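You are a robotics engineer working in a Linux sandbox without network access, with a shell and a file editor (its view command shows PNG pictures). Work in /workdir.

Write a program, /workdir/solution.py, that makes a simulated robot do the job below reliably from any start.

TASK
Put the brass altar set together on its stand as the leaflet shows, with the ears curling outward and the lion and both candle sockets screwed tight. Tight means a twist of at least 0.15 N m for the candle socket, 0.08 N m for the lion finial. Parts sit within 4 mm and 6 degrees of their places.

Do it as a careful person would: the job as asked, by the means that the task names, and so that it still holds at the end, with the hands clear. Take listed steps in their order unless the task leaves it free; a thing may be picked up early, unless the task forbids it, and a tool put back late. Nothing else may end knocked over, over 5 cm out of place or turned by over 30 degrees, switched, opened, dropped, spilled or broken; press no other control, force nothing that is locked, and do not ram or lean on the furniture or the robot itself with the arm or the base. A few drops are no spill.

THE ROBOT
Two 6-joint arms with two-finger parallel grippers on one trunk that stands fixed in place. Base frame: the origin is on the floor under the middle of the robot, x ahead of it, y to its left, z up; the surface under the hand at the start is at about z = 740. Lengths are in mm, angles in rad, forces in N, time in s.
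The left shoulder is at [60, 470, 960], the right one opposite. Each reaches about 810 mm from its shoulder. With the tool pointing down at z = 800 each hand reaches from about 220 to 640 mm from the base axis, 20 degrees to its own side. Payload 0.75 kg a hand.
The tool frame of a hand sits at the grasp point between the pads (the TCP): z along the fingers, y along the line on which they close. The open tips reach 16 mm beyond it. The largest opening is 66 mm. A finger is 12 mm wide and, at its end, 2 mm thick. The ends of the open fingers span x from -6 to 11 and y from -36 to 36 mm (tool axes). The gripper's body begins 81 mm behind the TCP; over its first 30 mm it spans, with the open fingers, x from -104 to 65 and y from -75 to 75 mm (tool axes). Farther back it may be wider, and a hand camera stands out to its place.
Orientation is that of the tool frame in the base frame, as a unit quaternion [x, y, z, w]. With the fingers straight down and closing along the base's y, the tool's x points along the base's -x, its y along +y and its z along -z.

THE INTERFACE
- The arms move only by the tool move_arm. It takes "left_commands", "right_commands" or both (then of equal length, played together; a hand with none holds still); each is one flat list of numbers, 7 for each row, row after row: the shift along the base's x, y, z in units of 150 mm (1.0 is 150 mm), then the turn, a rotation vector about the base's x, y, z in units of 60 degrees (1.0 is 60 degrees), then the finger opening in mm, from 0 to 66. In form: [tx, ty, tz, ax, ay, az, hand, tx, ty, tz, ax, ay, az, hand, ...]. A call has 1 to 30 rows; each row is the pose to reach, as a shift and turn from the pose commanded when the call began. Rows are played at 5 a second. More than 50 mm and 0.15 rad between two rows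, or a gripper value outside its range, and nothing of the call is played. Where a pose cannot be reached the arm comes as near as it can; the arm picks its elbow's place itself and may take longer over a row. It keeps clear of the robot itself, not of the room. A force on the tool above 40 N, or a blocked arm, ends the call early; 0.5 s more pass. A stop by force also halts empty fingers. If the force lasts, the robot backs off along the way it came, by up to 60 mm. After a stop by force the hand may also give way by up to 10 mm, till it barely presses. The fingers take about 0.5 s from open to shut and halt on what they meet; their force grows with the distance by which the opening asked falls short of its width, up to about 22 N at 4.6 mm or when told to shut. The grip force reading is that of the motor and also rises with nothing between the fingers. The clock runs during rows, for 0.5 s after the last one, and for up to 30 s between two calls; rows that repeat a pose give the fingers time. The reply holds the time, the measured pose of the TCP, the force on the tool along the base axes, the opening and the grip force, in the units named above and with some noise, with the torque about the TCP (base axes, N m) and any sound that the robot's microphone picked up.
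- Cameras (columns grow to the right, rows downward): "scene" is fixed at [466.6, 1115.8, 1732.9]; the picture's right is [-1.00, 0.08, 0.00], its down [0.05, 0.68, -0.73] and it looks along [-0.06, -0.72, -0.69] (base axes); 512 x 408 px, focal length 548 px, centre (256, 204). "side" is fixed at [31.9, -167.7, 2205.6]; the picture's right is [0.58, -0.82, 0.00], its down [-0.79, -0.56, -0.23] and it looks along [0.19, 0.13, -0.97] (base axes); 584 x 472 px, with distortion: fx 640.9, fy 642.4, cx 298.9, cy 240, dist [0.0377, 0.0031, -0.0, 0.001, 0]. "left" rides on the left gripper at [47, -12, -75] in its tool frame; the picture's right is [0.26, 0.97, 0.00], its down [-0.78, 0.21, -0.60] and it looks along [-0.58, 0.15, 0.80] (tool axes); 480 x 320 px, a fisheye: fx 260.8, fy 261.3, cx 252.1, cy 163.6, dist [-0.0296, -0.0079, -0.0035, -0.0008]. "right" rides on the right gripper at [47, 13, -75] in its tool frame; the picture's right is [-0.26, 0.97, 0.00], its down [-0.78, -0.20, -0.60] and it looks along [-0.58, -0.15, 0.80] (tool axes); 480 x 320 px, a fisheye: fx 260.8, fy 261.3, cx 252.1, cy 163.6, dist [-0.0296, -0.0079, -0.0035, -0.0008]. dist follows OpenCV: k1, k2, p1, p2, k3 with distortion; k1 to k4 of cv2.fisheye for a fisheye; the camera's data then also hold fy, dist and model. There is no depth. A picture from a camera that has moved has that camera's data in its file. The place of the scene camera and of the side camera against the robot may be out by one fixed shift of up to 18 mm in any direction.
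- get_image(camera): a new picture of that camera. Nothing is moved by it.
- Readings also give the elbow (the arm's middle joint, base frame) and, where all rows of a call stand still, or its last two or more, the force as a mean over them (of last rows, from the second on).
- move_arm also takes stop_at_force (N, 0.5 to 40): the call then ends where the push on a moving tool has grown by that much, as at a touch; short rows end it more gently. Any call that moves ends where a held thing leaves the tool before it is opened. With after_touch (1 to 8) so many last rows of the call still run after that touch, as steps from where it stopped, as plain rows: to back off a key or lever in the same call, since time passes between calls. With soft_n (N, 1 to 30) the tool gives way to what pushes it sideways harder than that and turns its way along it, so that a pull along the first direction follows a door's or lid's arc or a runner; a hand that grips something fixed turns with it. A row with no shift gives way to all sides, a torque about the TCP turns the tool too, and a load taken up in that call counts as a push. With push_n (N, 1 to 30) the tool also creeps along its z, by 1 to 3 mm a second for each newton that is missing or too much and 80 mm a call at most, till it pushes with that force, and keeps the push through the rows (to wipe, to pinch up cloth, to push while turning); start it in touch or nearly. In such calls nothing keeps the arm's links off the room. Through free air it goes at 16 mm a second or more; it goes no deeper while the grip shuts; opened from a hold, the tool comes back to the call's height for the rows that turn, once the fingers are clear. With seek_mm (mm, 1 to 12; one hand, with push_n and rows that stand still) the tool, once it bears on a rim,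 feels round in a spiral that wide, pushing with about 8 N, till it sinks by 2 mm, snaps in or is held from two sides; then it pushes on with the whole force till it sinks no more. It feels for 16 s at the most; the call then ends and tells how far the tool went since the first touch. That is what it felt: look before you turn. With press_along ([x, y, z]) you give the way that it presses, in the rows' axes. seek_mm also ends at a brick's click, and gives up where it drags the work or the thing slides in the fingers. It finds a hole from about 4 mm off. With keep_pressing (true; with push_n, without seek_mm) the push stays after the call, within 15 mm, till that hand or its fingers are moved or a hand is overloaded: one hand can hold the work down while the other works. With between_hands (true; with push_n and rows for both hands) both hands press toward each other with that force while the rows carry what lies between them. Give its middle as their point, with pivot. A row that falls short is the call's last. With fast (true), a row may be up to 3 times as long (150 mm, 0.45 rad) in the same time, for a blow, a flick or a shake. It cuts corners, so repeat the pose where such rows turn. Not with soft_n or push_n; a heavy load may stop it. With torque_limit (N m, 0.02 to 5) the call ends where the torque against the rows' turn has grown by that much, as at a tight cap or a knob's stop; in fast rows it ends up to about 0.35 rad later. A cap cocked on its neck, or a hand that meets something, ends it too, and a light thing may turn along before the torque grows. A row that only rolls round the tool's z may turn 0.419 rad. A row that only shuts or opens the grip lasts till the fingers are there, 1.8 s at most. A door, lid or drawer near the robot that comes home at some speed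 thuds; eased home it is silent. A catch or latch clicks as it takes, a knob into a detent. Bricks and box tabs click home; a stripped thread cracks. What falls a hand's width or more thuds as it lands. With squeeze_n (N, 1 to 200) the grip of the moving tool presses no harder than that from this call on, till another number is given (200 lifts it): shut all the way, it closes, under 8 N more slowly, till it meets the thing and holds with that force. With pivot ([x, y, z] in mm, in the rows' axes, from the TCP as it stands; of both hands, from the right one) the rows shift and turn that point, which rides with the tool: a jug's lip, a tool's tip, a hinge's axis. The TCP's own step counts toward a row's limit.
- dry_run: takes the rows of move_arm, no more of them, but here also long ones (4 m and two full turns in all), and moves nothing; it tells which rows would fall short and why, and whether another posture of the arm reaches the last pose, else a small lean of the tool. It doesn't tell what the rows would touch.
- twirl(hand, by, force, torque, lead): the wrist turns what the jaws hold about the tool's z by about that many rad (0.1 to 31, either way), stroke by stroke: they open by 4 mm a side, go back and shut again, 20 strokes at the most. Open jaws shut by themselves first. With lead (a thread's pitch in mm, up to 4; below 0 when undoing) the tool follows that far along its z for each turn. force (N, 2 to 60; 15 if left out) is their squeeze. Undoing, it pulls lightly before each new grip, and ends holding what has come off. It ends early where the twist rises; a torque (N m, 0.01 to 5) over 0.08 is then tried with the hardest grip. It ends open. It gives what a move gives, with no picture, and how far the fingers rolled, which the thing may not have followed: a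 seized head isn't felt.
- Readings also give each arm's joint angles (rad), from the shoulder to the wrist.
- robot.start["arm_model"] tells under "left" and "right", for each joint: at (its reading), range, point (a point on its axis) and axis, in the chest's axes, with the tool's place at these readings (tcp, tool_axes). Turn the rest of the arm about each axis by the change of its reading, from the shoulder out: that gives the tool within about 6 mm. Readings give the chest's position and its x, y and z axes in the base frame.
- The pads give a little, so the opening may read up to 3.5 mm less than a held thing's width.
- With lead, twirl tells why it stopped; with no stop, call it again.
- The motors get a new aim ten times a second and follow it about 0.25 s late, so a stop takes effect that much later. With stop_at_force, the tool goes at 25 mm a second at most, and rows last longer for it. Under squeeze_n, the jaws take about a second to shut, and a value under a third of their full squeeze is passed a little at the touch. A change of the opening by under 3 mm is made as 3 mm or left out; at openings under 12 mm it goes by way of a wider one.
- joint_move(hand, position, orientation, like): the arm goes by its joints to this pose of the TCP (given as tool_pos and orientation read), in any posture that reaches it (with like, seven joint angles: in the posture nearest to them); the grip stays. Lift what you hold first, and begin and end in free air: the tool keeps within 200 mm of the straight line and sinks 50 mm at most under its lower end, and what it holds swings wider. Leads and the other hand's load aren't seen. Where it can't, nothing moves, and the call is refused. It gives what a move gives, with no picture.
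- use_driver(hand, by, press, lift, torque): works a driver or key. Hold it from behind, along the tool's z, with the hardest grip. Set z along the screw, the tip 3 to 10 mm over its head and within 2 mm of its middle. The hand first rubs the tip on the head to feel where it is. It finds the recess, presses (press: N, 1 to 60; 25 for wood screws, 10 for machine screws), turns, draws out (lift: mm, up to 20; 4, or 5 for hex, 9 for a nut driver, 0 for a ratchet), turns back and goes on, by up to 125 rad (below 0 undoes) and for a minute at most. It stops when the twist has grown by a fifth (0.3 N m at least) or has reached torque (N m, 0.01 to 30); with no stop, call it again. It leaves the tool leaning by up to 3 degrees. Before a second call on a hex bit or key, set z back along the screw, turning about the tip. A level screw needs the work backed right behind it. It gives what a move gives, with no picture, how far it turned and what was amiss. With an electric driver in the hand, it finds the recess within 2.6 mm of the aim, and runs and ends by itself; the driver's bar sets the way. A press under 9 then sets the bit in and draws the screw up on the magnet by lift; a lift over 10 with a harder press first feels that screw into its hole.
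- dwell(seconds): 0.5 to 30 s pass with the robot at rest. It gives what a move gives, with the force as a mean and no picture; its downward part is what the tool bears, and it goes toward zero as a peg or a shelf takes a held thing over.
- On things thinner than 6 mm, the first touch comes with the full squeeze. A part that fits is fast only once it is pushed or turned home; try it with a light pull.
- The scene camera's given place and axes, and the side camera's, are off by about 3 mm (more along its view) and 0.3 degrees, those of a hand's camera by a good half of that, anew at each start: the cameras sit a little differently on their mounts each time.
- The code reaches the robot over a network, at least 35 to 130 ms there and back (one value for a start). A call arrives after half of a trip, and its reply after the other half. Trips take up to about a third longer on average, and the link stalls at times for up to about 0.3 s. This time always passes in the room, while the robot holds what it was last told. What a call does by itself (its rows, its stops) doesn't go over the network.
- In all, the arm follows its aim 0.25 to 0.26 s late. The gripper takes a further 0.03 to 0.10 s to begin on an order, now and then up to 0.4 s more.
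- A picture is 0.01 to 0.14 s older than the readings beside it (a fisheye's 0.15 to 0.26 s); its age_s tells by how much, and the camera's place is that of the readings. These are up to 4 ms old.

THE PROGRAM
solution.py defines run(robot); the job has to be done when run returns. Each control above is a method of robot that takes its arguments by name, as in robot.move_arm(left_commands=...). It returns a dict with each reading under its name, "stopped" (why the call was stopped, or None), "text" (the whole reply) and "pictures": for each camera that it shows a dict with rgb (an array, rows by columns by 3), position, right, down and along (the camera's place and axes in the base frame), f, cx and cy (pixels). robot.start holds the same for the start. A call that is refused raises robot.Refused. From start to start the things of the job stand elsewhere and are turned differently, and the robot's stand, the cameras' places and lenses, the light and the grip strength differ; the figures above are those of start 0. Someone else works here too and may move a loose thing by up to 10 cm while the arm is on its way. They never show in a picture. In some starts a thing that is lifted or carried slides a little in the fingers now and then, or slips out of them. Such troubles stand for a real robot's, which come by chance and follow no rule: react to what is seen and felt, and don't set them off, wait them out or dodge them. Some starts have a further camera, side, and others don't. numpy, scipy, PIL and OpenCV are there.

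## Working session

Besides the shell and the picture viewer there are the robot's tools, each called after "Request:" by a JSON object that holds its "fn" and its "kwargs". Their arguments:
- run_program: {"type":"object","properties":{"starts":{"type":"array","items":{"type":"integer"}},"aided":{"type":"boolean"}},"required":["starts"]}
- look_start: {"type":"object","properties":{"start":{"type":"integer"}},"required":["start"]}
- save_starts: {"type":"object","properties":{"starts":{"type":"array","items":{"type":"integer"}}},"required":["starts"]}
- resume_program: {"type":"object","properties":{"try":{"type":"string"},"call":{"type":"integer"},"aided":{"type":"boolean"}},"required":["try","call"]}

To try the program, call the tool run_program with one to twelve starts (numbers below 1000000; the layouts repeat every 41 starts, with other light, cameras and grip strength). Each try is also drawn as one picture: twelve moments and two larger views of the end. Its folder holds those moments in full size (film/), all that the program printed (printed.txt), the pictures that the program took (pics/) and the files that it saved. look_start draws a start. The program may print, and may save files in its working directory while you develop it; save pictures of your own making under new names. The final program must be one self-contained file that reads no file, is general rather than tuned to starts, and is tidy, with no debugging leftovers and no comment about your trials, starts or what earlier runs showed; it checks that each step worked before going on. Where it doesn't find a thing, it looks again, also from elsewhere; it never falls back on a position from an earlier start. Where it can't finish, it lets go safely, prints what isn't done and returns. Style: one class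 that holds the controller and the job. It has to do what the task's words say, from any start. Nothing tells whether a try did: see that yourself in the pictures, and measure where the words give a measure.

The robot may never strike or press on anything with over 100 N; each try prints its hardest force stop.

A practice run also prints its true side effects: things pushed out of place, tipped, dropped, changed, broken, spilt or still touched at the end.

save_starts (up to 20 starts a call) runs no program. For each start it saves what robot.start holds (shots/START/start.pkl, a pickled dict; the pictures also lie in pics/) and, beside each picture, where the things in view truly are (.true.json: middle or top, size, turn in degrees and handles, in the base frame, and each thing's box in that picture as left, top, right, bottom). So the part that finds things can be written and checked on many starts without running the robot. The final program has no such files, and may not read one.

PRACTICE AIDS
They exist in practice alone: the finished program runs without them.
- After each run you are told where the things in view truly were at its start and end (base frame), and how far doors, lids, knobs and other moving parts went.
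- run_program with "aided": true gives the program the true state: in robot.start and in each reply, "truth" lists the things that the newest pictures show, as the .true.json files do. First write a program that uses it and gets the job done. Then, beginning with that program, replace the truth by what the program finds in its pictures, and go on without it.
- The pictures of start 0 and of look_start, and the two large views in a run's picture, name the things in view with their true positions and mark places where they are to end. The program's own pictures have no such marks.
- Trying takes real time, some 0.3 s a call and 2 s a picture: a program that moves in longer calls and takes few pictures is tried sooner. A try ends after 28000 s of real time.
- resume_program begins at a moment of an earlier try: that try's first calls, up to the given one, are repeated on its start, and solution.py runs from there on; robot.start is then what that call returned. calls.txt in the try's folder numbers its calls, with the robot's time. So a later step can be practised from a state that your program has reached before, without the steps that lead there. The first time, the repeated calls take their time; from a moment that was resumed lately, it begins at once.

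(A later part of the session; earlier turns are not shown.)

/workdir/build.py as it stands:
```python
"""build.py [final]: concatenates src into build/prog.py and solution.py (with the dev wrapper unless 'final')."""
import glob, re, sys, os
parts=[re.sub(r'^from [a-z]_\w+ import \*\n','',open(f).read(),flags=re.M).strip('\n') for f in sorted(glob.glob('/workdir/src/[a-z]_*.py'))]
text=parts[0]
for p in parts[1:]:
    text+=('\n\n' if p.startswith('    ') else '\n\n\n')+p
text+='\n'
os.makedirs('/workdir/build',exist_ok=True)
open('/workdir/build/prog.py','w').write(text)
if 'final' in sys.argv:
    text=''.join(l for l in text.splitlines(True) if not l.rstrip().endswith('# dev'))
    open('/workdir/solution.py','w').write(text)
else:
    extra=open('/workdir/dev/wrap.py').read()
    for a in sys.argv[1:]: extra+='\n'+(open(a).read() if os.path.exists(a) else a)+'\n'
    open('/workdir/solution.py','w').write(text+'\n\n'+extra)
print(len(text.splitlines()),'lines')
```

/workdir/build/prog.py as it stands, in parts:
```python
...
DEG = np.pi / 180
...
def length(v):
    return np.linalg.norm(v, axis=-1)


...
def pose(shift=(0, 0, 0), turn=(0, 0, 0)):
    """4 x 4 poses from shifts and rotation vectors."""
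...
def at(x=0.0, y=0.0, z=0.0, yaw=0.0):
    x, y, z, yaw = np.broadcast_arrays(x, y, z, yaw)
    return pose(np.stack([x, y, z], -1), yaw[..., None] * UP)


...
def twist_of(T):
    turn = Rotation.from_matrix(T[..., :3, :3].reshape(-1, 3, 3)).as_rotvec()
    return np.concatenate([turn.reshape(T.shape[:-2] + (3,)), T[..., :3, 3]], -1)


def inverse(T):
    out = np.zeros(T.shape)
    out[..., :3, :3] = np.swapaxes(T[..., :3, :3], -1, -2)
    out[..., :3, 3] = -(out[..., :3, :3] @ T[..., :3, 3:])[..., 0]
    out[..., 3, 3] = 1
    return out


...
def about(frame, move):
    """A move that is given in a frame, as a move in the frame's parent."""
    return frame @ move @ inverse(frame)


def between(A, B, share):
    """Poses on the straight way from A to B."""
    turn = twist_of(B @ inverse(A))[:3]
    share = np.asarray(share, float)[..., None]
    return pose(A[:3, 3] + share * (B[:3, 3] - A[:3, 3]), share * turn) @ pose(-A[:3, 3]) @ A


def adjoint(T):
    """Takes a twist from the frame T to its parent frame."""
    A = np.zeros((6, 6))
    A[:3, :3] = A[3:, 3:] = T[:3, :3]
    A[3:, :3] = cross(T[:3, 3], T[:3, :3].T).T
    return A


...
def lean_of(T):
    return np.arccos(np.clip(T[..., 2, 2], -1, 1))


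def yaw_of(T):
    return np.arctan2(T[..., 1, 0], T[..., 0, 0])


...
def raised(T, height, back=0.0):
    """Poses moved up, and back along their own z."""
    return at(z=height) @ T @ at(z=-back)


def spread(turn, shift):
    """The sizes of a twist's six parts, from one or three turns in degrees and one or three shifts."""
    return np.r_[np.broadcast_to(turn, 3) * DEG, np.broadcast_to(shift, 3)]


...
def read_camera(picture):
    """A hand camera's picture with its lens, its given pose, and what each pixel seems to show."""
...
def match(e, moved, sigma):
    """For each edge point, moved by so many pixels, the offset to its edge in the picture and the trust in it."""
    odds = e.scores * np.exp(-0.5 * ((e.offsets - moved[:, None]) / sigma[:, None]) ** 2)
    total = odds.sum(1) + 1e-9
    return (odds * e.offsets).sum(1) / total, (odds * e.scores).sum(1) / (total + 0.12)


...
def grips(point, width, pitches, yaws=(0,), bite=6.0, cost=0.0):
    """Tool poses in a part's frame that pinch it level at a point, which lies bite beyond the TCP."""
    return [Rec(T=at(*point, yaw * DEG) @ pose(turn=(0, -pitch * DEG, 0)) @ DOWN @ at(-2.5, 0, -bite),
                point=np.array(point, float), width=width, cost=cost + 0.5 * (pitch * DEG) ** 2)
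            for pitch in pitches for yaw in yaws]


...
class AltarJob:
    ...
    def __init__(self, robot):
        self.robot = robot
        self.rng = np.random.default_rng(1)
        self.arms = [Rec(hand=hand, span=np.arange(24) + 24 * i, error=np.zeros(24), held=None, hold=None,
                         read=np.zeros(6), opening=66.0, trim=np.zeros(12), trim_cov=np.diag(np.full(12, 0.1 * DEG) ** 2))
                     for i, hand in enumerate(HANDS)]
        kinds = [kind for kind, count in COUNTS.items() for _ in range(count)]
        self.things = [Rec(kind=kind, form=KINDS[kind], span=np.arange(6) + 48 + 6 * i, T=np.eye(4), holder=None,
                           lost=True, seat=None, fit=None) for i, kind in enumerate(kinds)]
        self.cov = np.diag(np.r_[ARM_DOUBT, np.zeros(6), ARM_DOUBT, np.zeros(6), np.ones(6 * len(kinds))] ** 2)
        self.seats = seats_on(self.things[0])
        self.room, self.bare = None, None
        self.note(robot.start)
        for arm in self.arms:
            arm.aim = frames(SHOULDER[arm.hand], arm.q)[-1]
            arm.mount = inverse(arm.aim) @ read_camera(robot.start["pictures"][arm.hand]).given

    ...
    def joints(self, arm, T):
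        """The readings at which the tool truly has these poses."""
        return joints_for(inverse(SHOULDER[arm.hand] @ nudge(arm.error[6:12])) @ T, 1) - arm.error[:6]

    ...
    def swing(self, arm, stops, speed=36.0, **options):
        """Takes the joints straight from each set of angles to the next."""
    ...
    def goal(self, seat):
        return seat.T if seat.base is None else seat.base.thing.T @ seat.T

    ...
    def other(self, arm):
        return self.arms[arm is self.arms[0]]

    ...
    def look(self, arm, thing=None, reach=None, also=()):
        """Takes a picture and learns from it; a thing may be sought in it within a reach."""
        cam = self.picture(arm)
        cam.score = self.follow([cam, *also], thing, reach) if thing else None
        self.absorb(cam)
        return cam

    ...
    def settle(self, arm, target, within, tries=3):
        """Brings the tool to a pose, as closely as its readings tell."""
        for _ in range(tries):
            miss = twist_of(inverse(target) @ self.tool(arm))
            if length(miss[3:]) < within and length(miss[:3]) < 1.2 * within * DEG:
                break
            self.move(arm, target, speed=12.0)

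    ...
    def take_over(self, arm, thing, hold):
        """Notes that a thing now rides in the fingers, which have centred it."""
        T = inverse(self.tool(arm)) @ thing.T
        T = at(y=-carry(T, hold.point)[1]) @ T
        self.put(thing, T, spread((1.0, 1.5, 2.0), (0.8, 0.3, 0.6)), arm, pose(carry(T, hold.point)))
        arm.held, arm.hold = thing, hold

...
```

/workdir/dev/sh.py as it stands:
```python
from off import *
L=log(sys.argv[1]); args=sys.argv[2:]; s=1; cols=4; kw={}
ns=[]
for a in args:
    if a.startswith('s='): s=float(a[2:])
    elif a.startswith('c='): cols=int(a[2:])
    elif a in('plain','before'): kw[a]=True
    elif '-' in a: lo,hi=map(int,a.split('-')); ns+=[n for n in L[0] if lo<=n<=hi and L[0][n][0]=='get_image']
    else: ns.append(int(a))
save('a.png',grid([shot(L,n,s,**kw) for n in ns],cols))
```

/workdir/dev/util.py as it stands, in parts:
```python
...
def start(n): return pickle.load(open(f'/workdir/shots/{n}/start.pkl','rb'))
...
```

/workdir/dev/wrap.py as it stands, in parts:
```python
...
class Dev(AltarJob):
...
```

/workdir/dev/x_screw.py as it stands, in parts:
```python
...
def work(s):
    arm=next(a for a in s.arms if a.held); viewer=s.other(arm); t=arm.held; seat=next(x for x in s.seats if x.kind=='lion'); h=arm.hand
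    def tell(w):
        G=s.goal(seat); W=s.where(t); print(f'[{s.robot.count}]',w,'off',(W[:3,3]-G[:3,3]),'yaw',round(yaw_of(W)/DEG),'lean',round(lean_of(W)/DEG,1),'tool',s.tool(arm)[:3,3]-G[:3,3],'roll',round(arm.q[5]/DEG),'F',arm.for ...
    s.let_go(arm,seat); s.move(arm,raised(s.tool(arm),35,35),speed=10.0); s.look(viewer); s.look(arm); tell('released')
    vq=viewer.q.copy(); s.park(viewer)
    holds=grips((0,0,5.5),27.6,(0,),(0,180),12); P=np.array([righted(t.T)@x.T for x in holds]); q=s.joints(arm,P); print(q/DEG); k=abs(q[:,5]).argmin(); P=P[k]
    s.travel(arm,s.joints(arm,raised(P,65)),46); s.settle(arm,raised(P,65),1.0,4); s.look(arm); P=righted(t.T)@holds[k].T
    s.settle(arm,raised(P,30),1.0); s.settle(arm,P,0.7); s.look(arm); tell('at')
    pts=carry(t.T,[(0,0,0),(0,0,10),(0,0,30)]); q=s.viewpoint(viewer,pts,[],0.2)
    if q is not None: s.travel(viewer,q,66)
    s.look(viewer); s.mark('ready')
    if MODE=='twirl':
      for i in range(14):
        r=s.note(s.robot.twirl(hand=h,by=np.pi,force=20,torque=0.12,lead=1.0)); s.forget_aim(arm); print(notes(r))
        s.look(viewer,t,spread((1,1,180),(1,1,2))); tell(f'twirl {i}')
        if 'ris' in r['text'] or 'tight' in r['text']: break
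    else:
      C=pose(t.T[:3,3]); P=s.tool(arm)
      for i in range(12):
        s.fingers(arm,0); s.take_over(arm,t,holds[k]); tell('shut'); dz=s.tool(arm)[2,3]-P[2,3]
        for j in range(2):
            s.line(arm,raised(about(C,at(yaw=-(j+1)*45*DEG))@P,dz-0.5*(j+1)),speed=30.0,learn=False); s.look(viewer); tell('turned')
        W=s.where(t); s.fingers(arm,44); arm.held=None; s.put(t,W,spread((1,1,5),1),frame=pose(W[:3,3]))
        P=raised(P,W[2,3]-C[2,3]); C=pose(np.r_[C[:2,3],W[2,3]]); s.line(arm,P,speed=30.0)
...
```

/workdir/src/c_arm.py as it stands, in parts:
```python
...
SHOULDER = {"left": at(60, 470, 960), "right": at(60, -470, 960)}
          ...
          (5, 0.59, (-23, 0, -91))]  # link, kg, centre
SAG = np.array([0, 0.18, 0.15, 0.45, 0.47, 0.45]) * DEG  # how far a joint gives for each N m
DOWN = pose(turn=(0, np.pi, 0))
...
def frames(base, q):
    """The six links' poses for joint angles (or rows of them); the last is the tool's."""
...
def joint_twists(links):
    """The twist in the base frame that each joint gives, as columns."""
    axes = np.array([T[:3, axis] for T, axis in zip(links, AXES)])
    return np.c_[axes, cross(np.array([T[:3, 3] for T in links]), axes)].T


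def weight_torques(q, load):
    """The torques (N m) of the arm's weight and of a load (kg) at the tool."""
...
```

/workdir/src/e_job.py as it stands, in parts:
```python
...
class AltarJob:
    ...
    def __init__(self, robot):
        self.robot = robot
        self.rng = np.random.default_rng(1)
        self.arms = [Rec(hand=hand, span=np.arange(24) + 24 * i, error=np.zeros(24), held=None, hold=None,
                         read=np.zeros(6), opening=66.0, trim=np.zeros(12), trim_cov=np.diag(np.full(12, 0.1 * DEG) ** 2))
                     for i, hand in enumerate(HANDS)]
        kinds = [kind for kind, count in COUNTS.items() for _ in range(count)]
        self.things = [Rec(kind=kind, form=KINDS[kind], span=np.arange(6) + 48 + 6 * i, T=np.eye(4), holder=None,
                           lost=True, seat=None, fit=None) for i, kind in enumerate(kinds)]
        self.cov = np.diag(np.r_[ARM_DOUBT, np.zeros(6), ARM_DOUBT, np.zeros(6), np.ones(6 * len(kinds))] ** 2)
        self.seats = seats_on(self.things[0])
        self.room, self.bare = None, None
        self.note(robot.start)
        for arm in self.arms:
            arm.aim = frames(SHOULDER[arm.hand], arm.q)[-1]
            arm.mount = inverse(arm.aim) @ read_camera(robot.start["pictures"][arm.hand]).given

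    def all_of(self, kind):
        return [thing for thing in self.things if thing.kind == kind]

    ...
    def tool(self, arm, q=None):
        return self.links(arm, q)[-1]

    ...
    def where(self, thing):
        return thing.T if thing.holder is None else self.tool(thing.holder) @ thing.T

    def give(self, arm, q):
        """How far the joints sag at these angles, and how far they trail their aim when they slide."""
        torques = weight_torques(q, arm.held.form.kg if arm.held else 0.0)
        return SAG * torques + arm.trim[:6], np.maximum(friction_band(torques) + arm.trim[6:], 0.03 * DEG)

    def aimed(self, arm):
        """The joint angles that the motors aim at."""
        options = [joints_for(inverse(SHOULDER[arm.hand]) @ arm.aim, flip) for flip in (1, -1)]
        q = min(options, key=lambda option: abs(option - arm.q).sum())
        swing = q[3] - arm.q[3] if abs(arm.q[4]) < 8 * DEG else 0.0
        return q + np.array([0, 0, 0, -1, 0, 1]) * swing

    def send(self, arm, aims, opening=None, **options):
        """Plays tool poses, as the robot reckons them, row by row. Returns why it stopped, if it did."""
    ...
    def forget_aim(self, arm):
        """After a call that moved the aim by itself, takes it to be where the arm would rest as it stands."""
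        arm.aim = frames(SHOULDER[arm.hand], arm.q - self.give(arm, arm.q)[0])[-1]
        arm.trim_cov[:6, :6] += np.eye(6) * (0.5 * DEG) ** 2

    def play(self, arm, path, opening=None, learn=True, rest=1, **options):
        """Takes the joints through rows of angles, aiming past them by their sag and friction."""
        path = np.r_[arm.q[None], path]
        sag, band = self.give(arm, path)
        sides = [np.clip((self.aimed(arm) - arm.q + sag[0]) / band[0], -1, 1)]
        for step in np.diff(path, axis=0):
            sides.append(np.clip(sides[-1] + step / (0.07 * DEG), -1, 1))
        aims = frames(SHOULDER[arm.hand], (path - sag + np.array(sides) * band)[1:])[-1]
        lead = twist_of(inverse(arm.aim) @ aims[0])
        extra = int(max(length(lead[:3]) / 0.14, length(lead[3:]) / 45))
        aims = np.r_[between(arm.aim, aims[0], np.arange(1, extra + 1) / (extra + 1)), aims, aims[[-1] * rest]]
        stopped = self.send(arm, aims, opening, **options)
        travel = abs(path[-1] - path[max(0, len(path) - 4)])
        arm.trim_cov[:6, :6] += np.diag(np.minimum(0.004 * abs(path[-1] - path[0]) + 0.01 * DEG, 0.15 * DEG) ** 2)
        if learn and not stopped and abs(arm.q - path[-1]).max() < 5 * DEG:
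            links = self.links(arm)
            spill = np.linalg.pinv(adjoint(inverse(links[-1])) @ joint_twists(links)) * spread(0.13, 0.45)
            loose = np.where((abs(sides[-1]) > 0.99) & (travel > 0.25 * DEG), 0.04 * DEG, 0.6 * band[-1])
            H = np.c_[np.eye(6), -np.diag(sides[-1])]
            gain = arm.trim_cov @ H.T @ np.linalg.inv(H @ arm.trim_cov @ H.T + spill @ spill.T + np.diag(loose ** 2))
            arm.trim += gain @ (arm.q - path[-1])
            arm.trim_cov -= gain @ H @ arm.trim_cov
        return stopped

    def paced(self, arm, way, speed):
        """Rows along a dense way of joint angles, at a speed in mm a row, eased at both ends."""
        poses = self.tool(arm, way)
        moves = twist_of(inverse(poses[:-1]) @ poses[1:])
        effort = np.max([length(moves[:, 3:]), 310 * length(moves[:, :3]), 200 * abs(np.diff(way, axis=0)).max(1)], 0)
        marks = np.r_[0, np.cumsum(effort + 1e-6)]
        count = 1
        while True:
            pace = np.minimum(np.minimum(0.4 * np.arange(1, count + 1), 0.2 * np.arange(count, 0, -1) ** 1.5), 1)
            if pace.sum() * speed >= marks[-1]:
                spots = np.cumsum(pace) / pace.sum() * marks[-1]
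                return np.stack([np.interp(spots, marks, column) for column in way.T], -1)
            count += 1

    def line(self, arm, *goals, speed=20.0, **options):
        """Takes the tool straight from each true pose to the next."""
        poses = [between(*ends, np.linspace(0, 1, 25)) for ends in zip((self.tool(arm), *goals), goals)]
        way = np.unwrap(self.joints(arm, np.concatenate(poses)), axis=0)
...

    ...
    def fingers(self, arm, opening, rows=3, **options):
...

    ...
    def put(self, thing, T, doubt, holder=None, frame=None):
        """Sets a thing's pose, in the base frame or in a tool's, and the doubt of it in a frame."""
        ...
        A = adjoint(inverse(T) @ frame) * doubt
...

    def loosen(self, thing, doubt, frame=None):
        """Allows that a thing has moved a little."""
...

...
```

Request:
{"fn": "resume_program", "kwargs": {"try": "015_start19", "call": 152}}

```text
start 19: the program ran to its end; ended at 343 s after 23 calls; force stops 0; side effects: none; picture: runs/016_start19/film.png
truly, at the start (base frame, mm): altar stand middle [415.0, 50.0, 755.0], turned -90.0 degrees; candlestick foot middle [588.0, 35.0, 822.0], turned -6.0 degrees; brass baluster middle [244.0, 511.0, 763.0], turned 40.0 degrees; wax catcher middle [266.0, 247.0, 753.0], turned -87.0 degrees; brass sleeve middle [342.0, 394.0, 760.0], turned 4.0 degrees; altar candle middle [227.0, -97.0, 781.0], turned -84.0 degrees; candlestick foot middle [562.0, -184.0, 822.0], turned 34.0 degrees; brass baluster middle [445.0, -203.0, 763.0], turned 152.0 degrees; wax catcher middle [325.0, -368.0, 753.0], turned 56.0 degrees; brass sleeve middle [317.0, -89.0, 760.0], turned -97.0 degrees; altar candle middle [244.0, -256.0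, 781.0], turned -84.0 degrees; brass incense burner middle [562.0, 279.0, 791.0], turned -70.0 degrees; burner ear middle [233.0, -156.0, 787.0], turned -84.0 degrees; burner ear middle [239.0, -212.0, 787.0], turned -84.0 degrees; burner lid middle [471.0, -411.0, 761.0], turned 87.0 degrees; candle socket middle [295.0, 354.0, 756.0], turned 174.0 degrees
truly, at the end (base frame, mm): altar stand middle [415.0, 50.0, 755.0], turned -90.0 degrees; candlestick foot middle [588.0, 35.0, 822.0], turned -6.0 degrees; brass baluster middle [244.0, 511.0, 763.0], turned 40.0 degrees; wax catcher middle [266.0, 247.0, 753.0], turned -87.0 degrees; brass sleeve middle [342.0, 394.0, 760.0], turned 4.0 degrees; altar candle middle [227.0, -97.0, 781.0], turned -84.0 degrees; candlestick foot middle [562.0, -184.0, 822.0], turned 34.0 degrees; brass baluster middle [445.0, -203.0, 763.0], turned 152.0 degrees; wax catcher middle [325.0, -368.0, 753.0], turned 56.0 degrees; brass sleeve middle [317.0, -89.0, 760.0], turned -97.0 degrees; altar candle middle [244.0, -256.0, 781.0], turned -84.0 degrees; brass incense burner middle [416.0, 50.0, 815.0], turned -90.0 degrees; burner ear middle [233.0, -156.0, 787.0], turned -84.0 degrees; burner ear middle [239.0, -212.0, 787.0], turned -84.0 degrees; burner lid middle [415.0, 48.0, 888.0], turned -148.0 degrees; candle socket middle [295.0, 354.0, 756.0], turned 174.0 degrees
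[153] back off [ 0.13 -0.13  6.18] yaw 3 tool [ 1.16  4.54 27.38] roll -135.2 aim -135.2 F [ 2.5 -2.2 -0.9] M [ 0.05 -0.04 -0.11] gap 46.2 0.0
[154] free off [ 0.13 -0.13  6.18] yaw 3 tool [ 0.93  2.02 26.26] roll -104.8 aim -104.1 F [ 3.7 -4.9 -0.1] M [0.1  0.03 0.13] gap 46.2 0.1
[155] free off [ 0.13 -0.13  6.18] yaw 3 tool [ 1.28  0.94 25.78] roll -74.9 aim -74.1 F [-2.   1.1 -1.3] M [ 0.01 -0.04  0.06] gap 46.2 0.1
[156] free off [ 0.13 -0.13  6.18] yaw 3 tool [ 1.24 -0.95 25.96] roll -44.6 aim -44.1 F [-5.9  4.7 -1.2] M [ 0.02 -0.02  0.09] gap 46.2 0.1
[157] back off [ 0.13 -0.13  6.18] yaw 3 tool [ 0.56  5.26 27.02] roll -135.4 aim -135.2 F [ 1.9 -0.8 -0.7] M [ 0.02  0.07 -0.07] gap 46.2 0.1
[161] shut off [-1.58 -0.04  6.19] yaw 3 tool [-1.44  1.21 27.92] roll -135.2 aim -134.3 F [ 2.86 -3.99  0.96] M [-0.06  0.08  0.04] gap 28.6 28.1
[162] turned off [-0.83  0.14  6.78] yaw -42 tool [ 0.29  1.18 28.5 ] roll -90.0 aim -89.1 F [ 3.1 -5.3  2.8] M [0.42 0.23 0.09] gap 28.4 27.9
[163] turned off [0.28 0.18 6.81] yaw -87 tool [ 1.93  0.34 28.51] roll -44.7 aim -44.2 F [-6.7  7.3  2. ] M [ 0.34 -0.15  0.03] gap 28.4 28.2
[164] turned off [ 1.55 -0.93  6.62] yaw -133 tool [ 2.95 -1.82 28.33] roll 0.7 aim 0.6 F [-6.5  8.   1.2] M [ 0.13 -0.2   0.06] gap 28.4 28.0
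[165] turned off [ 0.59 -0.58  7.7 ] yaw -177 tool [ 1.19 -1.88 29.42] roll 45.2 aim 45.4 F [-1.1  2.5 -3.3] M [0.   0.02 0.09] gap 28.4 27.8
[166] turned off [-1.04 -3.3  12.52] yaw 138 tool [-1.52 -4.3  34.26] roll 90.0 aim 90.2 F [ 1.7 -1.5  2. ] M [-0.05 -0.07  0.14] gap 28.4 28.1
[167] turned off [-1.68 -3.92 12.78] yaw 93 tool [-2.75 -4.03 34.52] roll 134.6 aim 135.3 F [ 3.8 -4.7  4.2] M [-0.07  0.22  0.08] gap 28.4 27.8
[173] mid off [-0.57 -2.29 12.68] yaw 89 tool [ 4.08 -1.18 22.36] roll 0.7 aim -0.5 F [ 8.4 -9.7  1.1] M [ 0.03  0.04 -0.08] gap 44.3 0.0
Traceback (most recent call last):
  File "solution.py", line 1585, in run
    job.work()
    ~~~~~~~~^^
  File "solution.py", line 1608, in work
    s.settle(arm,P,0.6)
    ~~~~~~~~^^^^^^^^^^^
  File "solution.py", line 1374, in settle
    self.move(arm, target, speed=12.0)
    ~~~~~~~~~^^^^^^^^^^^^^^^^^^^^^^^^^
  File "solution.py", line 1366, in move
    raise RuntimeError(f"the {arm.hand} hand was stopped short")
RuntimeError: the left hand was stopped short

== 175 t=343 cpu=1 end
wall 53 in calls 52
```

```bash
cd /workdir/dev && export OMP_NUM_THREADS=1 && python sh.py 016_start19 153-175 s=2 c=2 plain
```

```text
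(no output)
```

View /workdir/v/a.png

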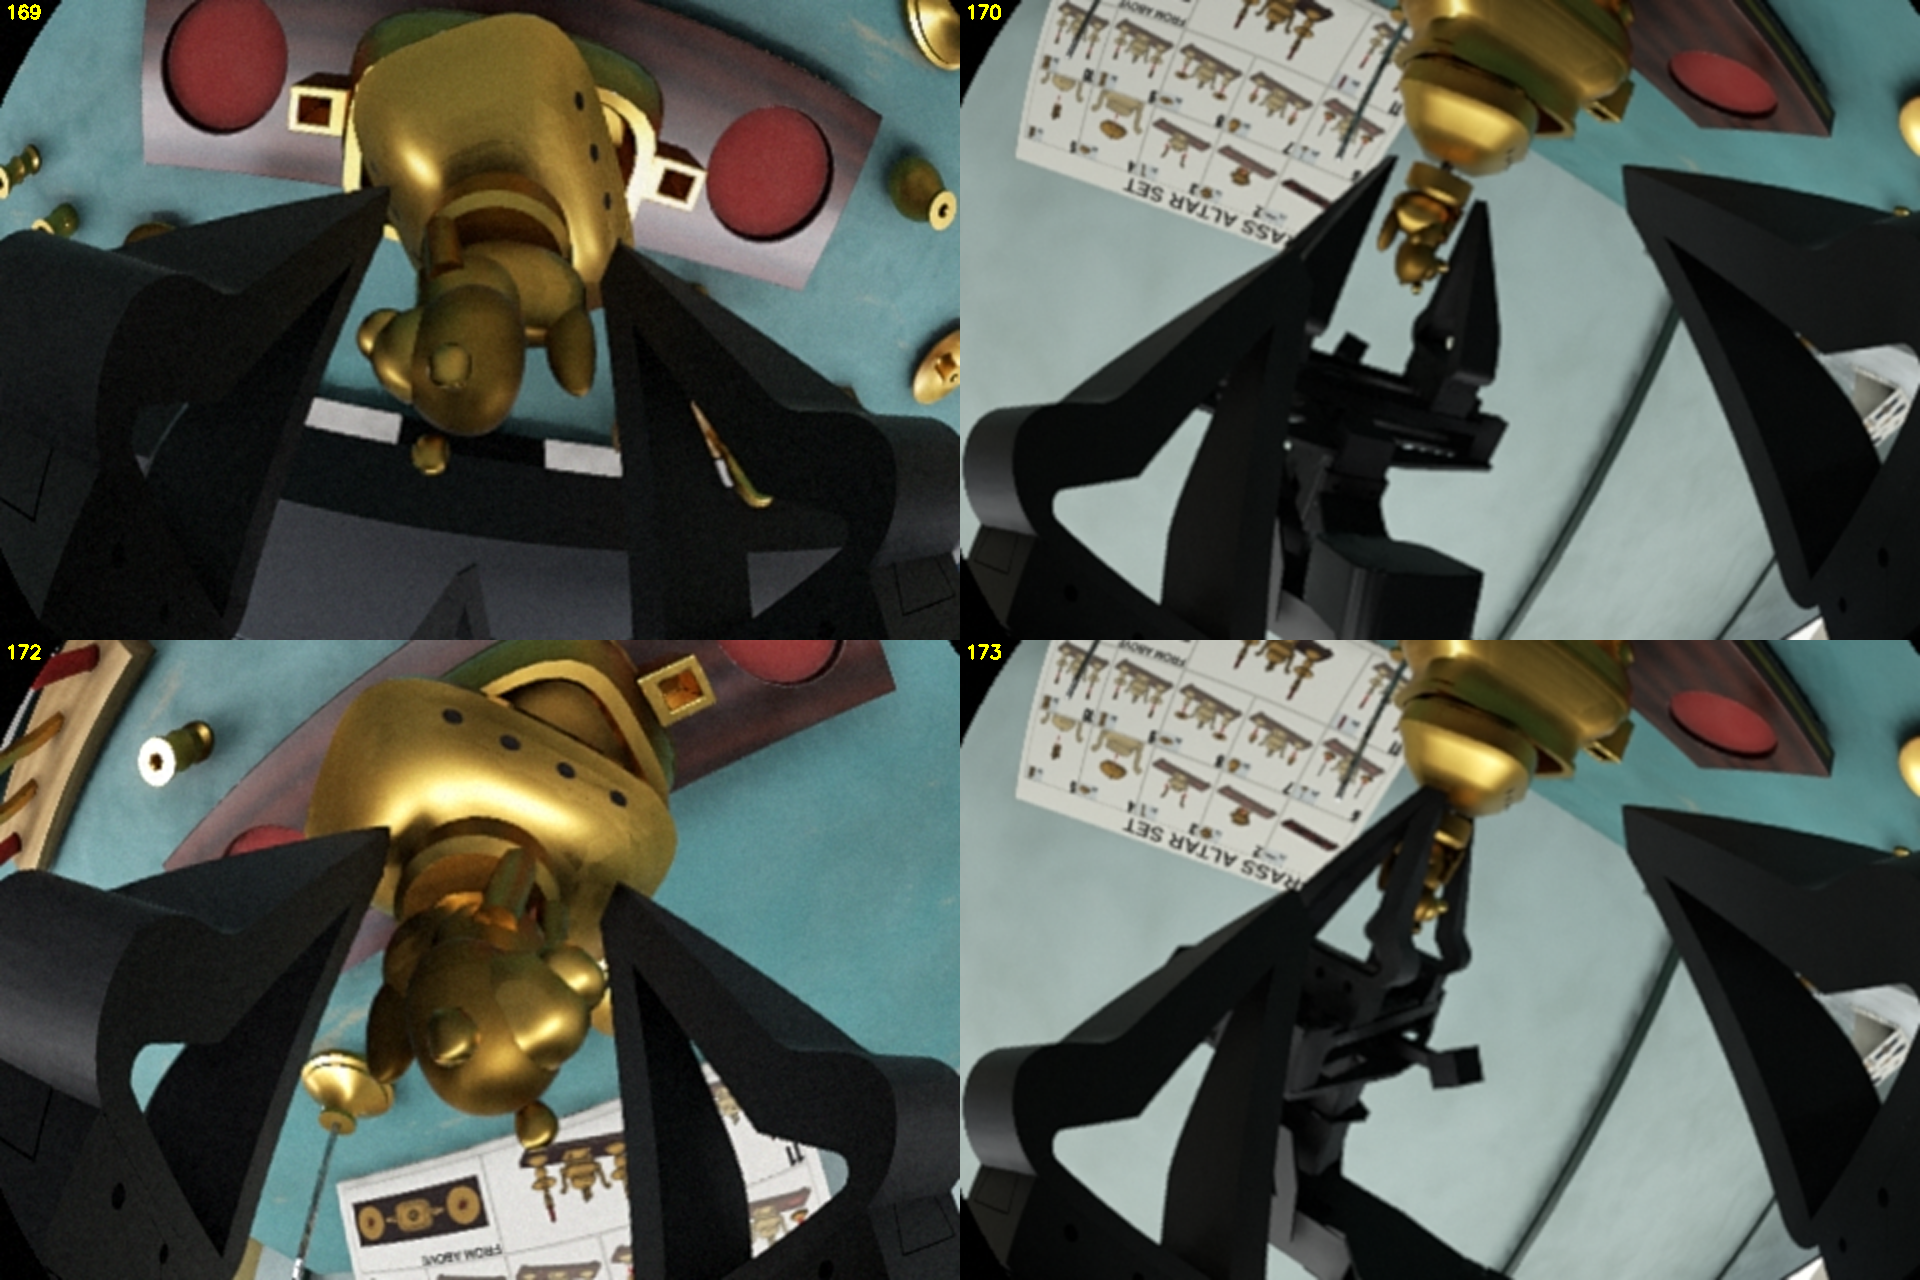

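```bash
cd /workdir
python - <<'EOF'
import re
p='/workdir/src/e_job.py'; s=open(p).read()
s=s.replace("""                         read=np.zeros(6), opening=66.0, trim=np.zeros(12), trim_cov=np.diag(np.full(12, 0.1 * DEG) ** 2))
""","""                         read=np.zeros(6), opening=66.0, press=0.0, trim=np.zeros(12),
                         trim_cov=np.diag(np.full(18, 0.07 * DEG) ** 2))
""")
s=s.replace("""            arm.aim = frames(SHOULDER[arm.hand], arm.q)[-1]
            arm.mount = inverse(arm.aim) @ read_camera(robot.start["pictures"][arm.hand]).given
""","""            arm.mount = inverse(self.tool(arm)) @ read_camera(robot.start["pictures"][arm.hand]).given
            self.forget_aim(arm)
""")
s=s.replace("""        torques = weight_torques(q, arm.held.form.kg if arm.held else 0.0)
""","""        torques = weight_torques(q, (arm.held.form.kg if arm.held else 0.0) - arm.press / 9.81)
""")
s=s.replace("""        arm.trim_cov[:6, :6] += np.eye(6) * (0.5 * DEG) ** 2
""","""        arm.trim_cov[12:, 12:] += np.diag(spread(1.0, 5.0) ** 2)
""")
a=s.index("    def play(self"); b=s.index("    def paced(self")
s=s[:a]+'''    def play(self, arm, path, opening=None, learn=True, rest=2, **options):
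        """Takes the joints through rows of angles, aiming past them by their sag and friction."""
        path = np.r_[arm.q[None], path]
        sag, band = self.give(arm, path)
        sides = [np.clip((self.aimed(arm) - arm.q + sag[0]) / band[0], -1, 1)]
        for step in np.diff(path, axis=0):
            sides.append(np.clip(sides[-1] + step / (0.07 * DEG), -1, 1))
        aims = frames(SHOULDER[arm.hand], (path - sag + np.array(sides) * band)[1:])[-1]
        lead = twist_of(inverse(arm.aim) @ aims[0])
        extra = int(max(length(lead[:3]) / 0.14, length(lead[3:]) / 45))
        aims = np.r_[between(arm.aim, aims[0], np.arange(1, extra + 1) / (extra + 1)), aims, aims[[-1] * rest]]
        stopped = self.send(arm, aims, opening, **options)
        arm.trim_cov[:6, :6] += np.diag(np.minimum(0.002 * abs(path[-1] - path[0]) + 0.005 * DEG, 0.07 * DEG) ** 2)
        if learn and not stopped and abs(arm.q - path[-1]).max() < 5 * DEG:
            sliding = (abs(sides[-1]) > 0.99) & (abs(path[-1] - path[max(0, len(path) - 4)]) > 0.25 * DEG)
            self.learn(arm, arm.q - path[-1], sides[-1], np.where(sliding, 0.04 * DEG, 0.6 * band[-1]))
        return stopped

    def learn(self, arm, miss, sides, loose):
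        """Corrects the joints' sag and friction, and the aim that the robot holds, by how far a move missed."""
        links = frames(SHOULDER[arm.hand], arm.q)
        J = adjoint(pose(-links[-1][:3, 3])) @ joint_twists(links)
        J[:3] = links[-1][:3, :3].T @ J[:3]
        spill = np.linalg.pinv(J)
        H = np.c_[np.eye(6), -np.diag(sides), spill]
        noise = spill * spread(0.13, 0.45) ** 2 @ spill.T + np.diag(loose ** 2)
        gain = arm.trim_cov @ H.T @ np.linalg.inv(H @ arm.trim_cov @ H.T + noise)
        change = gain @ miss
        arm.trim, arm.aim = arm.trim + change[:12], pose(change[15:]) @ arm.aim @ pose(turn=change[12:15])
        arm.trim_cov -= gain @ H @ arm.trim_cov

'''+s[b:]
open(p,'w').write(s)
p='/workdir/src/c_arm.py'; s=open(p).read()
s=s.replace("SAG = np.array([0, 0.18, 0.15, 0.45, 0.47, 0.45]) * DEG","SAG = np.array([0, 0.165, 0.17, 0.55, 0.39, 0.1]) * DEG")
open(p,'w').write(s)
EOF
cat > dev/x_screw2.py <<'EOF'
import re
def notes(r): return [l[:300] for l in r['text'].split('\n') if not re.match(r'(left|right)(_| joints allow)|clock|chest',l)]
def work(s):
    for a in s.arms:
        a.press=0.0; a.aim=frames(SHOULDER[a.hand],s.aimed(a)+a.trim[:6])[-1]; a.trim[:6]=0; a.trim_cov=np.diag(np.r_[np.full(12,.05*DEG),spread(1,3)]**2)
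    arm=max(s.arms,key=lambda a:-length(s.tool(a)[:3,3]-s.all_of('lion')[0].T[:3,3])); viewer=s.other(arm); t=s.all_of('lion')[0]; lid=s.all_of('lid')[0]; seat=next(x for x in s.seats if x.kind=='lion'); h=arm.hand
    def tell(w):
        G=s.goal(seat); W=s.where(t); print(f'[{s.robot.count}]',w,'off',(W[:3,3]-G[:3,3]),'yaw',round(yaw_of(W)/DEG),'lean',round(lean_of(W)/DEG,1),'roll',round(arm.q[5]/DEG,1),'lag',round((s.aimed(arm)[5]-arm.q[5])/DEG,2),'F',arm.force,'M',arm.torque,'gap',arm.gap,flush=True)
    hold=grips((0,0,5.5),27.6,(0,),(0,180),12)[0]
    C=pose(t.T[:3,3]); P=s.tool(arm)
    a0=arm.q[5]/DEG
    P=about(C,at(yaw=(a0+135)*DEG))@P
    s.line(arm,raised(P,10),speed=40.0)
    for j in range(3):
        s.line(arm,about(C,at(yaw=-(j+1)*60*DEG))@raised(P,10),speed=30.0); tell('free'); print(twist_of(inverse(about(C,at(yaw=-(j+1)*60*DEG))@raised(P,10))@s.tool(arm))/spread(1,1))
    s.line(arm,raised(P,10),speed=40.0); tight=False
    for i in range(8):
        s.line(arm,P,speed=5.0); s.settle(arm,P,0.8,1)
        s.fingers(arm,0); s.take_over(arm,t,hold); tell('shut'); dz=s.tool(arm)[2,3]-P[2,3]
        arm.press=12.0
        for j in range(9):
            dz=s.tool(arm)[2,3]-P[2,3] if j and s.tool(arm)[2,3]-P[2,3]<dz else dz
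            s.line(arm,raised(about(C,at(yaw=-(j+1)*30*DEG))@P,dz-0.3),speed=30.0,learn=False); tell('turned')
            if arm.torque[2]>0.35: tight=True; break
        arm.press=0.0; s.play(arm,arm.q[None],learn=False)
        W=s.where(t); s.fingers(arm,44); arm.held=None; s.put(t,W,spread((1,1,10),(1,1,2)),frame=pose(W[:3,3])); s.loosen(lid,spread(1,1))
        P=raised(P,t.T[2,3]-C[2,3]); C=pose(np.r_[C[:2,3],t.T[2,3]]); s.line(arm,raised(P,10),speed=40.0)
        s.look(arm); s.look(viewer); tell('mid'); print('lid',twist_of(inverse(s.all_of('burner')[0].T@at(z=96.7))@lid.T)/spread(1,1))
        if tight: break
Dev.work=work
EOF
python build.py "RESUME=('015_start19',152)" dev/x_screw2.py
```

```text
1515 lines
```

Request:
{"fn": "resume_program", "kwargs": {"try": "015_start19", "call": 152}}

```text
start 19: the program ran to its end; ended at 578 s after 148 calls; force stops 0; side effects: none; picture: runs/017_start19/film.png
truly, at the start (base frame, mm): altar stand middle [415.0, 50.0, 755.0], turned -90.0 degrees; candlestick foot middle [588.0, 35.0, 822.0], turned -6.0 degrees; brass baluster middle [244.0, 511.0, 763.0], turned 40.0 degrees; wax catcher middle [266.0, 247.0, 753.0], turned -87.0 degrees; brass sleeve middle [342.0, 394.0, 760.0], turned 4.0 degrees; altar candle middle [227.0, -97.0, 781.0], turned -84.0 degrees; candlestick foot middle [562.0, -184.0, 822.0], turned 34.0 degrees; brass baluster middle [445.0, -203.0, 763.0], turned 152.0 degrees; wax catcher middle [325.0, -368.0, 753.0], turned 56.0 degrees; brass sleeve middle [317.0, -89.0, 760.0], turned -97.0 degrees; altar candle middle [244.0, -256.0, 781.0], turned -84.0 degrees; brass incense burner middle [562.0, 279.0, 791.0], turned -70.0 degrees; burner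 ear middle [233.0, -156.0, 787.0], turned -84.0 degrees; burner ear middle [239.0, -212.0, 787.0], turned -84.0 degrees; burner lid middle [471.0, -411.0, 761.0], turned 87.0 degrees; candle socket middle [295.0, 354.0, 756.0], turned 174.0 degrees
truly, at the end (base frame, mm): altar stand middle [415.0, 50.0, 755.0], turned -90.0 degrees; candlestick foot middle [588.0, 35.0, 822.0], turned -6.0 degrees; brass baluster middle [244.0, 511.0, 763.0], turned 40.0 degrees; wax catcher middle [266.0, 247.0, 753.0], turned -87.0 degrees; brass sleeve middle [342.0, 394.0, 760.0], turned 4.0 degrees; altar candle middle [227.0, -97.0, 781.0], turned -84.0 degrees; candlestick foot middle [562.0, -184.0, 822.0], turned 34.0 degrees; brass baluster middle [445.0, -203.0, 763.0], turned 152.0 degrees; wax catcher middle [325.0, -368.0, 753.0], turned 56.0 degrees; brass sleeve middle [317.0, -89.0, 760.0], turned -97.0 degrees; altar candle middle [244.0, -256.0, 781.0], turned -84.0 degrees; brass incense burner middle [416.0, 49.0, 815.0], turned -90.0 degrees; burner ear middle [233.0, -156.0, 787.0], turned -84.0 degrees; burner ear middle [239.0, -212.0, 787.0], turned -84.0 degrees; burner lid middle [417.0, 50.0, 881.0], turned -90.0 degrees; candle socket middle [295.0, 354.0, 756.0], turned 174.0 degrees
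] yaw -160 lean 5.1 roll 175.1 lag -0.84 F [-9.81 10.51  7.37] M [-0.09  0.07 -0.06] gap 25.4
[271] turned off [ 5.63 -2.95  6.06] yaw -160 lean 4.8 roll 175.1 lag -0.84 F [-9.21 10.13  7.58] M [ 0.06  0.13 -0.08] gap 25.4
[273] turned off [-0.64  2.67  5.8 ] yaw 0 lean 5.5 roll 14.7 lag -0.72 F [-5.46  6.24  3.66] M [-0.1  0.  -0.1] gap 25.4
[274] turned off [0.97 2.75 5.38] yaw -30 lean 5.3 roll 45.0 lag -0.1 F [-2.95  2.87  9.4 ] M [-0.05 -0.12  0.11] gap 25.4
[275] turned off [2.12 2.3  5.37] yaw -60 lean 5.1 roll 75.0 lag -0.22 F [ 3.81 -5.    8.4 ] M [0.19 0.16 0.1 ] gap 25.4
[276] turned off [3.07 1.15 4.97] yaw -90 lean 5.4 roll 104.7 lag 0.08 F [-0.23  0.4   4.52] M [-0.08 -0.01  0.06] gap 25.4
[277] turned off [ 2.82 -0.37  4.77] yaw -120 lean 5.2 roll 134.9 lag -0.05 F [-1.56  1.74  3.38] M [ 0.07 -0.2   0.07] gap 25.4
[282] mid off [ 1.69 -0.46  6.31] yaw -132 lean 4.5 roll 175.1 lag 0.19 F [ 0.22 -0.82 -2.72] M [-0.06 -0.05  0.06] gap 44.3
lid [   0.05   -2.48 -178.86    0.93   -0.95   -0.93]
[285] shut off [ 1.72 -0.43  6.31] yaw -132 lean 4.5 roll 175.0 lag -0.55 F [-3.84  3.38  0.18] M [ 0.18  0.01 -0.06] gap 32.7
[286] turned off [ 1.9  -0.46  6.2 ] yaw -132 lean 4.4 roll 175.0 lag -0.55 F [-3.53  0.84  5.41] M [ 0.06 -0.09  0.04] gap 32.7
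[287] turned off [ 1.95 -0.4   6.02] yaw -132 lean 4.0 roll 175.0 lag -0.55 F [-6.95  5.64  4.77] M [-0.06 -0.15  0.05] gap 32.7
[288] turned off [ 2.26 -0.46  5.92] yaw -132 lean 3.8 roll 175.0 lag -0.55 F [-8.44  7.21  5.93] M [-0.19 -0.04  0.03] gap 32.7
[289] turned off [ 2.79 -0.7   5.9 ] yaw -132 lean 3.6 roll 175.0 lag -0.55 F [-9.12  9.23  6.72] M [-0.18  0.03  0.  ] gap 32.7
[291] turned off [-0.54  1.39  6.32] yaw 28 lean 4.7 roll 14.9 lag -0.92 F [ 1.24 -0.46 12.41] M [ 0.11  0.27 -0.08] gap 32.7
[292] turned off [0.08 1.79 5.8 ] yaw -2 lean 4.5 roll 45.1 lag -0.24 F [ 4.22 -4.71  9.59] M [0.19 0.39 0.08] gap 32.7
[293] turned off [1.23 1.28 5.66] yaw -32 lean 4.3 roll 74.7 lag 0.04 F [ 2.89 -3.33  7.13] M [0.15 0.12 0.11] gap 32.7
[294] turned off [1.86 0.6  5.7 ] yaw -62 lean 4.2 roll 104.6 lag 0.11 F [ 5.61 -6.48  8.63] M [0.32 0.29 0.09] gap 32.7
[295] turned off [ 2.06 -0.16  5.71] yaw -92 lean 4.5 roll 135.0 lag -0.19 F [ 5.72 -6.02  8.62] M [0.08 0.08 0.09] gap 32.7
[300] mid off [ 1.27 -0.36  5.37] yaw -115 lean 2.7 roll 175.1 lag 0.14 F [ 0.57 -1.32 -2.54] M [-0.02 -0.1   0.02] gap 43.5
lid [  -0.37   -2.06 -179.68    0.95   -1.05   -0.63]
== 300 t=578 cpu=4 end
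wall 405 in calls 401
```

```bash
cd /workdir && head -50 runs/017_start19/printed.txt | cut -c1-170
```

```text
[154] free off [ 0.13 -0.13  6.18] yaw 3 lean 0.4 roll -74.6 lag 0.39 F [-7.02  8.05 -1.13] M [-0.06 -0.01  0.09] gap 46.2
[-0.23  0.49  0.43  1.72 -2.11  0.68]
[155] free off [ 0.13 -0.13  6.18] yaw 3 lean 0.4 roll -15.0 lag 0.33 F [ 5.7  -6.57  0.26] M [0.01 0.1  0.11] gap 46.2
[-0.23 -0.19  0.19  0.92  0.78  2.87]
[156] free off [ 0.13 -0.13  6.18] yaw 3 lean 0.4 roll 44.5 lag 0.45 F [-6.44  8.33 -1.98] M [-0.07 -0.04  0.09] gap 46.2
[ 0.24  0.24  0.13 -1.26 -0.9   1.58]
[160] shut off [ 0.11 -0.15  6.18] yaw 3 lean 0.4 roll 175.0 lag 0.52 F [-3.58  2.97  0.61] M [0.16 0.16 0.06] gap 31.1
[161] turned off [ 0.29 -0.15  6.14] yaw 2 lean 0.3 roll 175.1 lag 0.41 F [-1.2  -0.27  8.23] M [0.03 0.36 0.09] gap 31.1
[162] turned off [ 0.47 -0.25  6.17] yaw 3 lean 0.7 roll 174.8 lag -0.24 F [-7.35  6.84  5.67] M [-0.19 -0.01 -0.1 ] gap 31.1
[163] turned off [ 0.7  -0.82  6.36] yaw 3 lean 1.1 roll 174.8 lag 0.69 F [-9.45  9.53  6.69] M [-0.25  0.11  0.09] gap 31.1
[164] turned off [ 0.74 -1.1   6.46] yaw 2 lean 1.0 roll 175.0 lag 0.52 F [-9.14  9.73  6.97] M [0.02 0.1  0.06] gap 31.1
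[165] stopped: stopped in row 16 (left hand): the held thing left the tool; the commanded pose is now the measured one
[165] turned off [-5.21 -4.78  0.13] yaw 84 lean 1.5 roll 92.5 lag 0.02 F [-3.4  3.   0.7] M [ 0.01 -0.18  0.02] gap 0.0
[166] turned off [-1.37 -4.85  5.87] yaw 132 lean 0.7 roll 44.5 lag -0.44 F [-5.2   3.56  1.47] M [ 0.06 -0.08 -0.13] gap 0.0
[167] turned off [-6.08 -9.11  2.57] yaw 101 lean 0.4 roll 74.7 lag 0.27 F [ 1.87 -6.77  2.41] M [ 0.21 -0.1   0.03] gap 0.0
[168] turned off [-5.62 -6.39 -0.62] yaw 72 lean 0.4 roll 104.9 lag 0.06 F [ 3.6  -7.96  2.19] M [0.11 0.03 0.07] gap 0.0
[169] turned off [-3.63 -0.71 -0.53] yaw 42 lean 1.2 roll 135.3 lag -0.25 F [-2.07  0.13 -0.16] M [-0.05  0.03  0.04] gap 0.0
[174] mid off [-2.48 -0.54  5.98] yaw 28 lean 1.8 roll 175.3 lag 0.49 F [ 7.17 -8.77  0.66] M [-0.05  0.01  0.06] gap 44.0
lid [  -0.76    0.09 -179.14    1.26   -0.44   -0.86]
[177] shut off [-0.68  1.39  5.98] yaw 28 lean 1.8 roll 175.1 lag -0.57 F [-4.55  5.26  0.01] M [ 0.03  0.   -0.02] gap 27.0
[178] turned off [-0.18  0.93  5.71] yaw 28 lean 1.7 roll 175.2 lag -0.73 F [-0.21 -2.15  5.94] M [ 0.21 -0.04 -0.1 ] gap 27.0
[179] turned off [-0.58  1.14  5.56] yaw 28 lean 2.2 roll 175.2 lag -0.73 F [-6.84  5.52  5.81] M [ 0.11 -0.16  0.01] gap 27.0
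[180] turned off [-0.05  0.81  5.66] yaw 28 lean 2.5 roll 175.1 lag -0.62 F [-8.82  8.5   6.25] M [-0.21  0.06 -0.04] gap 27.0
[181] turned off [-0.07  0.68  5.76] yaw 28 lean 2.4 roll 175.1 lag -0.62 F [-8.5   9.45  7.38] M [ 0.02  0.03 -0.05] gap 27.0
[183] turned off [ 0.25 -0.58  5.36] yaw -172 lean 0.8 roll 15.2 lag -0.95 F [-3.23  3.64  9.14] M [ 0.06  0.2  -0.06] gap 27.0
[184] turned off [-0.07 -0.42  5.4 ] yaw 158 lean 1.2 roll 45.2 lag -0.1 F [ 2.38 -2.55 10.2 ] M [0.17 0.18 0.09] gap 27.0
[185] turned off [-0.25 -0.24  5.34] yaw 128 lean 1.4 roll 75.0 lag 0.01 F [-2.71  3.11  4.34] M [-0.09 -0.04  0.09] gap 27.0
[186] turned off [-0.41 -0.21  5.15] yaw 98 lean 1.6 roll 105.1 lag -0.09 F [-1.11  1.34  3.61] M [-0.07 -0.05  0.06] gap 27.0
[187] turned off [-0.68  0.16  5.02] yaw 68 lean 1.5 roll 135.0 lag 0.07 F [ 0.38 -0.81  4.12] M [-0.1  -0.03  0.09] gap 26.7
[192] mid off [-0.14 -0.09  5.65] yaw 65 lean 2.8 roll 175.1 lag 0.42 F [ 0.28 -0.74 -2.84] M [-0.1  -0.02  0.07] gap 43.7
lid [  -0.5    -0.33 -179.13    1.5    -0.8    -0.95]
[195] shut off [-0.36 -0.33  5.65] yaw 65 lean 2.8 roll 175.0 lag -0.3 F [-5.51  5.38 -0.22] M [-0.05  0.02  0.08] gap 31.3
[196] turned off [-0.28 -0.39  5.29] yaw 65 lean 2.8 roll 175.0 lag -0.3 F [-3.02  0.42  5.67] M [0.07 0.37 0.09] gap 31.3
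[197] turned off [-0.27 -0.39  5.24] yaw 65 lean 2.9 roll 175.0 lag -0.3 F [-7.04  4.92  5.6 ] M [-0.17  0.27  0.05] gap 31.3
[198] turned off [-0.27 -0.39  5.24] yaw 65 lean 2.9 roll 175.0 lag -0.3 F [-8.02  6.17  5.2 ] M [-0.17  0.26  0.02] gap 31.3
[199] turned off [ 0.27 -0.85  4.96] yaw 65 lean 3.3 roll 175.0 lag -0.3 F [-8.33  7.77  5.73] M [-0.23  0.    0.11] gap 31.3
[201] turned off [-0.31 -0.25  5.59] yaw -136 lean 2.1 roll 15.4 lag -1.19 F [-5.17  5.31  8.11] M [-0.11 -0.13 -0.13] gap 31.3
[202] turned off [ 0.51 -0.09  5.5 ] yaw -165 lean 2.2 roll 44.9 lag 0.17 F [-1.03  1.02  4.79] M [-0.06 -0.04  0.08] gap 31.3
[203] turned off [ 0.78 -0.39  5.58] yaw 164 lean 2.5 roll 75.0 lag -0.0 F [0.22 0.89 4.45] M [-0.09 -0.38  0.08] gap 31.3
[204] turned off [ 1.08 -1.14  5.1 ] yaw 134 lean 2.7 roll 105.0 lag -0.05 F [ 4.82 -5.07  7.79] M [-0.02  0.03  0.08] gap 31.3
[205] turned off [ 0.7  -1.62  5.12] yaw 104 lean 2.7 roll 135.0 lag 0.05 F [ 7.2  -8.07  7.98] M [0.17 0.19 0.11] gap 31.3
[210] mid off [-0.65  0.2   2.03] yaw 102 lean 3.1 roll 175.1 lag 0.42 F [ 0.66 -1.18 -2.86] M [-0.07 -0.02  0.08] gap 44.3
lid [  -0.47   -1.13 -179.22    0.72   -0.96   -0.66]
[213] shut off [-0.25  0.62  2.03] yaw 102 lean 3.1 roll 175.2 lag -0.79 F [-3.85  3.89  1.08] M [-0.14  0.17 -0.07] gap 28.1
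[214] turned off [-0.16  0.64  1.69] yaw 103 lean 3.3 roll 175.2 lag -0.82 F [-7.72  6.59  5.65] M [-0.3   0.18 -0.05] gap 28.1
[215] turned off [0.13 0.25 1.8 ] yaw 103 lean 3.5 roll 175.2 lag -0.82 F [-9.43  8.44  6.63] M [-0.37  0.11 -0.08] gap 28.1
[216] turned off [ 0.38 -0.27  1.89] yaw 103 lean 3.7 roll 175.2 lag -0.82 F [-10.25   9.43   7.03] M [-0.27  0.21 -0.13] gap 28.1
[217] turned off [ 0.79 -2.    2.04] yaw 103 lean 3.8 roll 175.1 lag -0.71 F [-9.69  9.72  7.02] M [-0.15  0.11 -0.07] gap 28.1
[219] turned off [0.83 1.48 2.06] yaw -97 lean 2.9 roll 14.8 lag -0.65 F [-4.8   5.88  7.03] M [ 0.06 -0.08 -0.07] gap 28.1
[220] turned off [0.87 0.48 2.  ] yaw -128 lean 2.8 roll 45.1 lag -0.08 F [ 3.59 -3.68  8.74] M [ 0.18 -0.16  0.07] gap 28.1
```

```bash
cd /workdir && python - <<'EOF'
p='dev/x_screw2.py'; s=open(p).read()
a=s.index("    s.line(arm,raised(P,10),speed=40.0)\n    for j"); b=s.index("    for i in range(8)")
s=s[:a]+"    s.swing(arm,[s.joints(arm,raised(P,10))]); tight=False\n"+s[b:]
s=s.replace("C=pose(np.r_[C[:2,3],t.T[2,3]]); s.line(arm,raised(P,10),speed=40.0)","C=pose(np.r_[C[:2,3],t.T[2,3]]); s.swing(arm,[s.joints(arm,raised(P,10))])")
s=s.replace("range(9)","range(6)").replace("(j+1)*30*DEG","(j+1)*45*DEG").replace("range(8)","range(9)")
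open(p,'w').write(s)
EOF
python build.py "RESUME=('015_start19',152)" dev/x_screw2.py
```

```text
1515 lines
```

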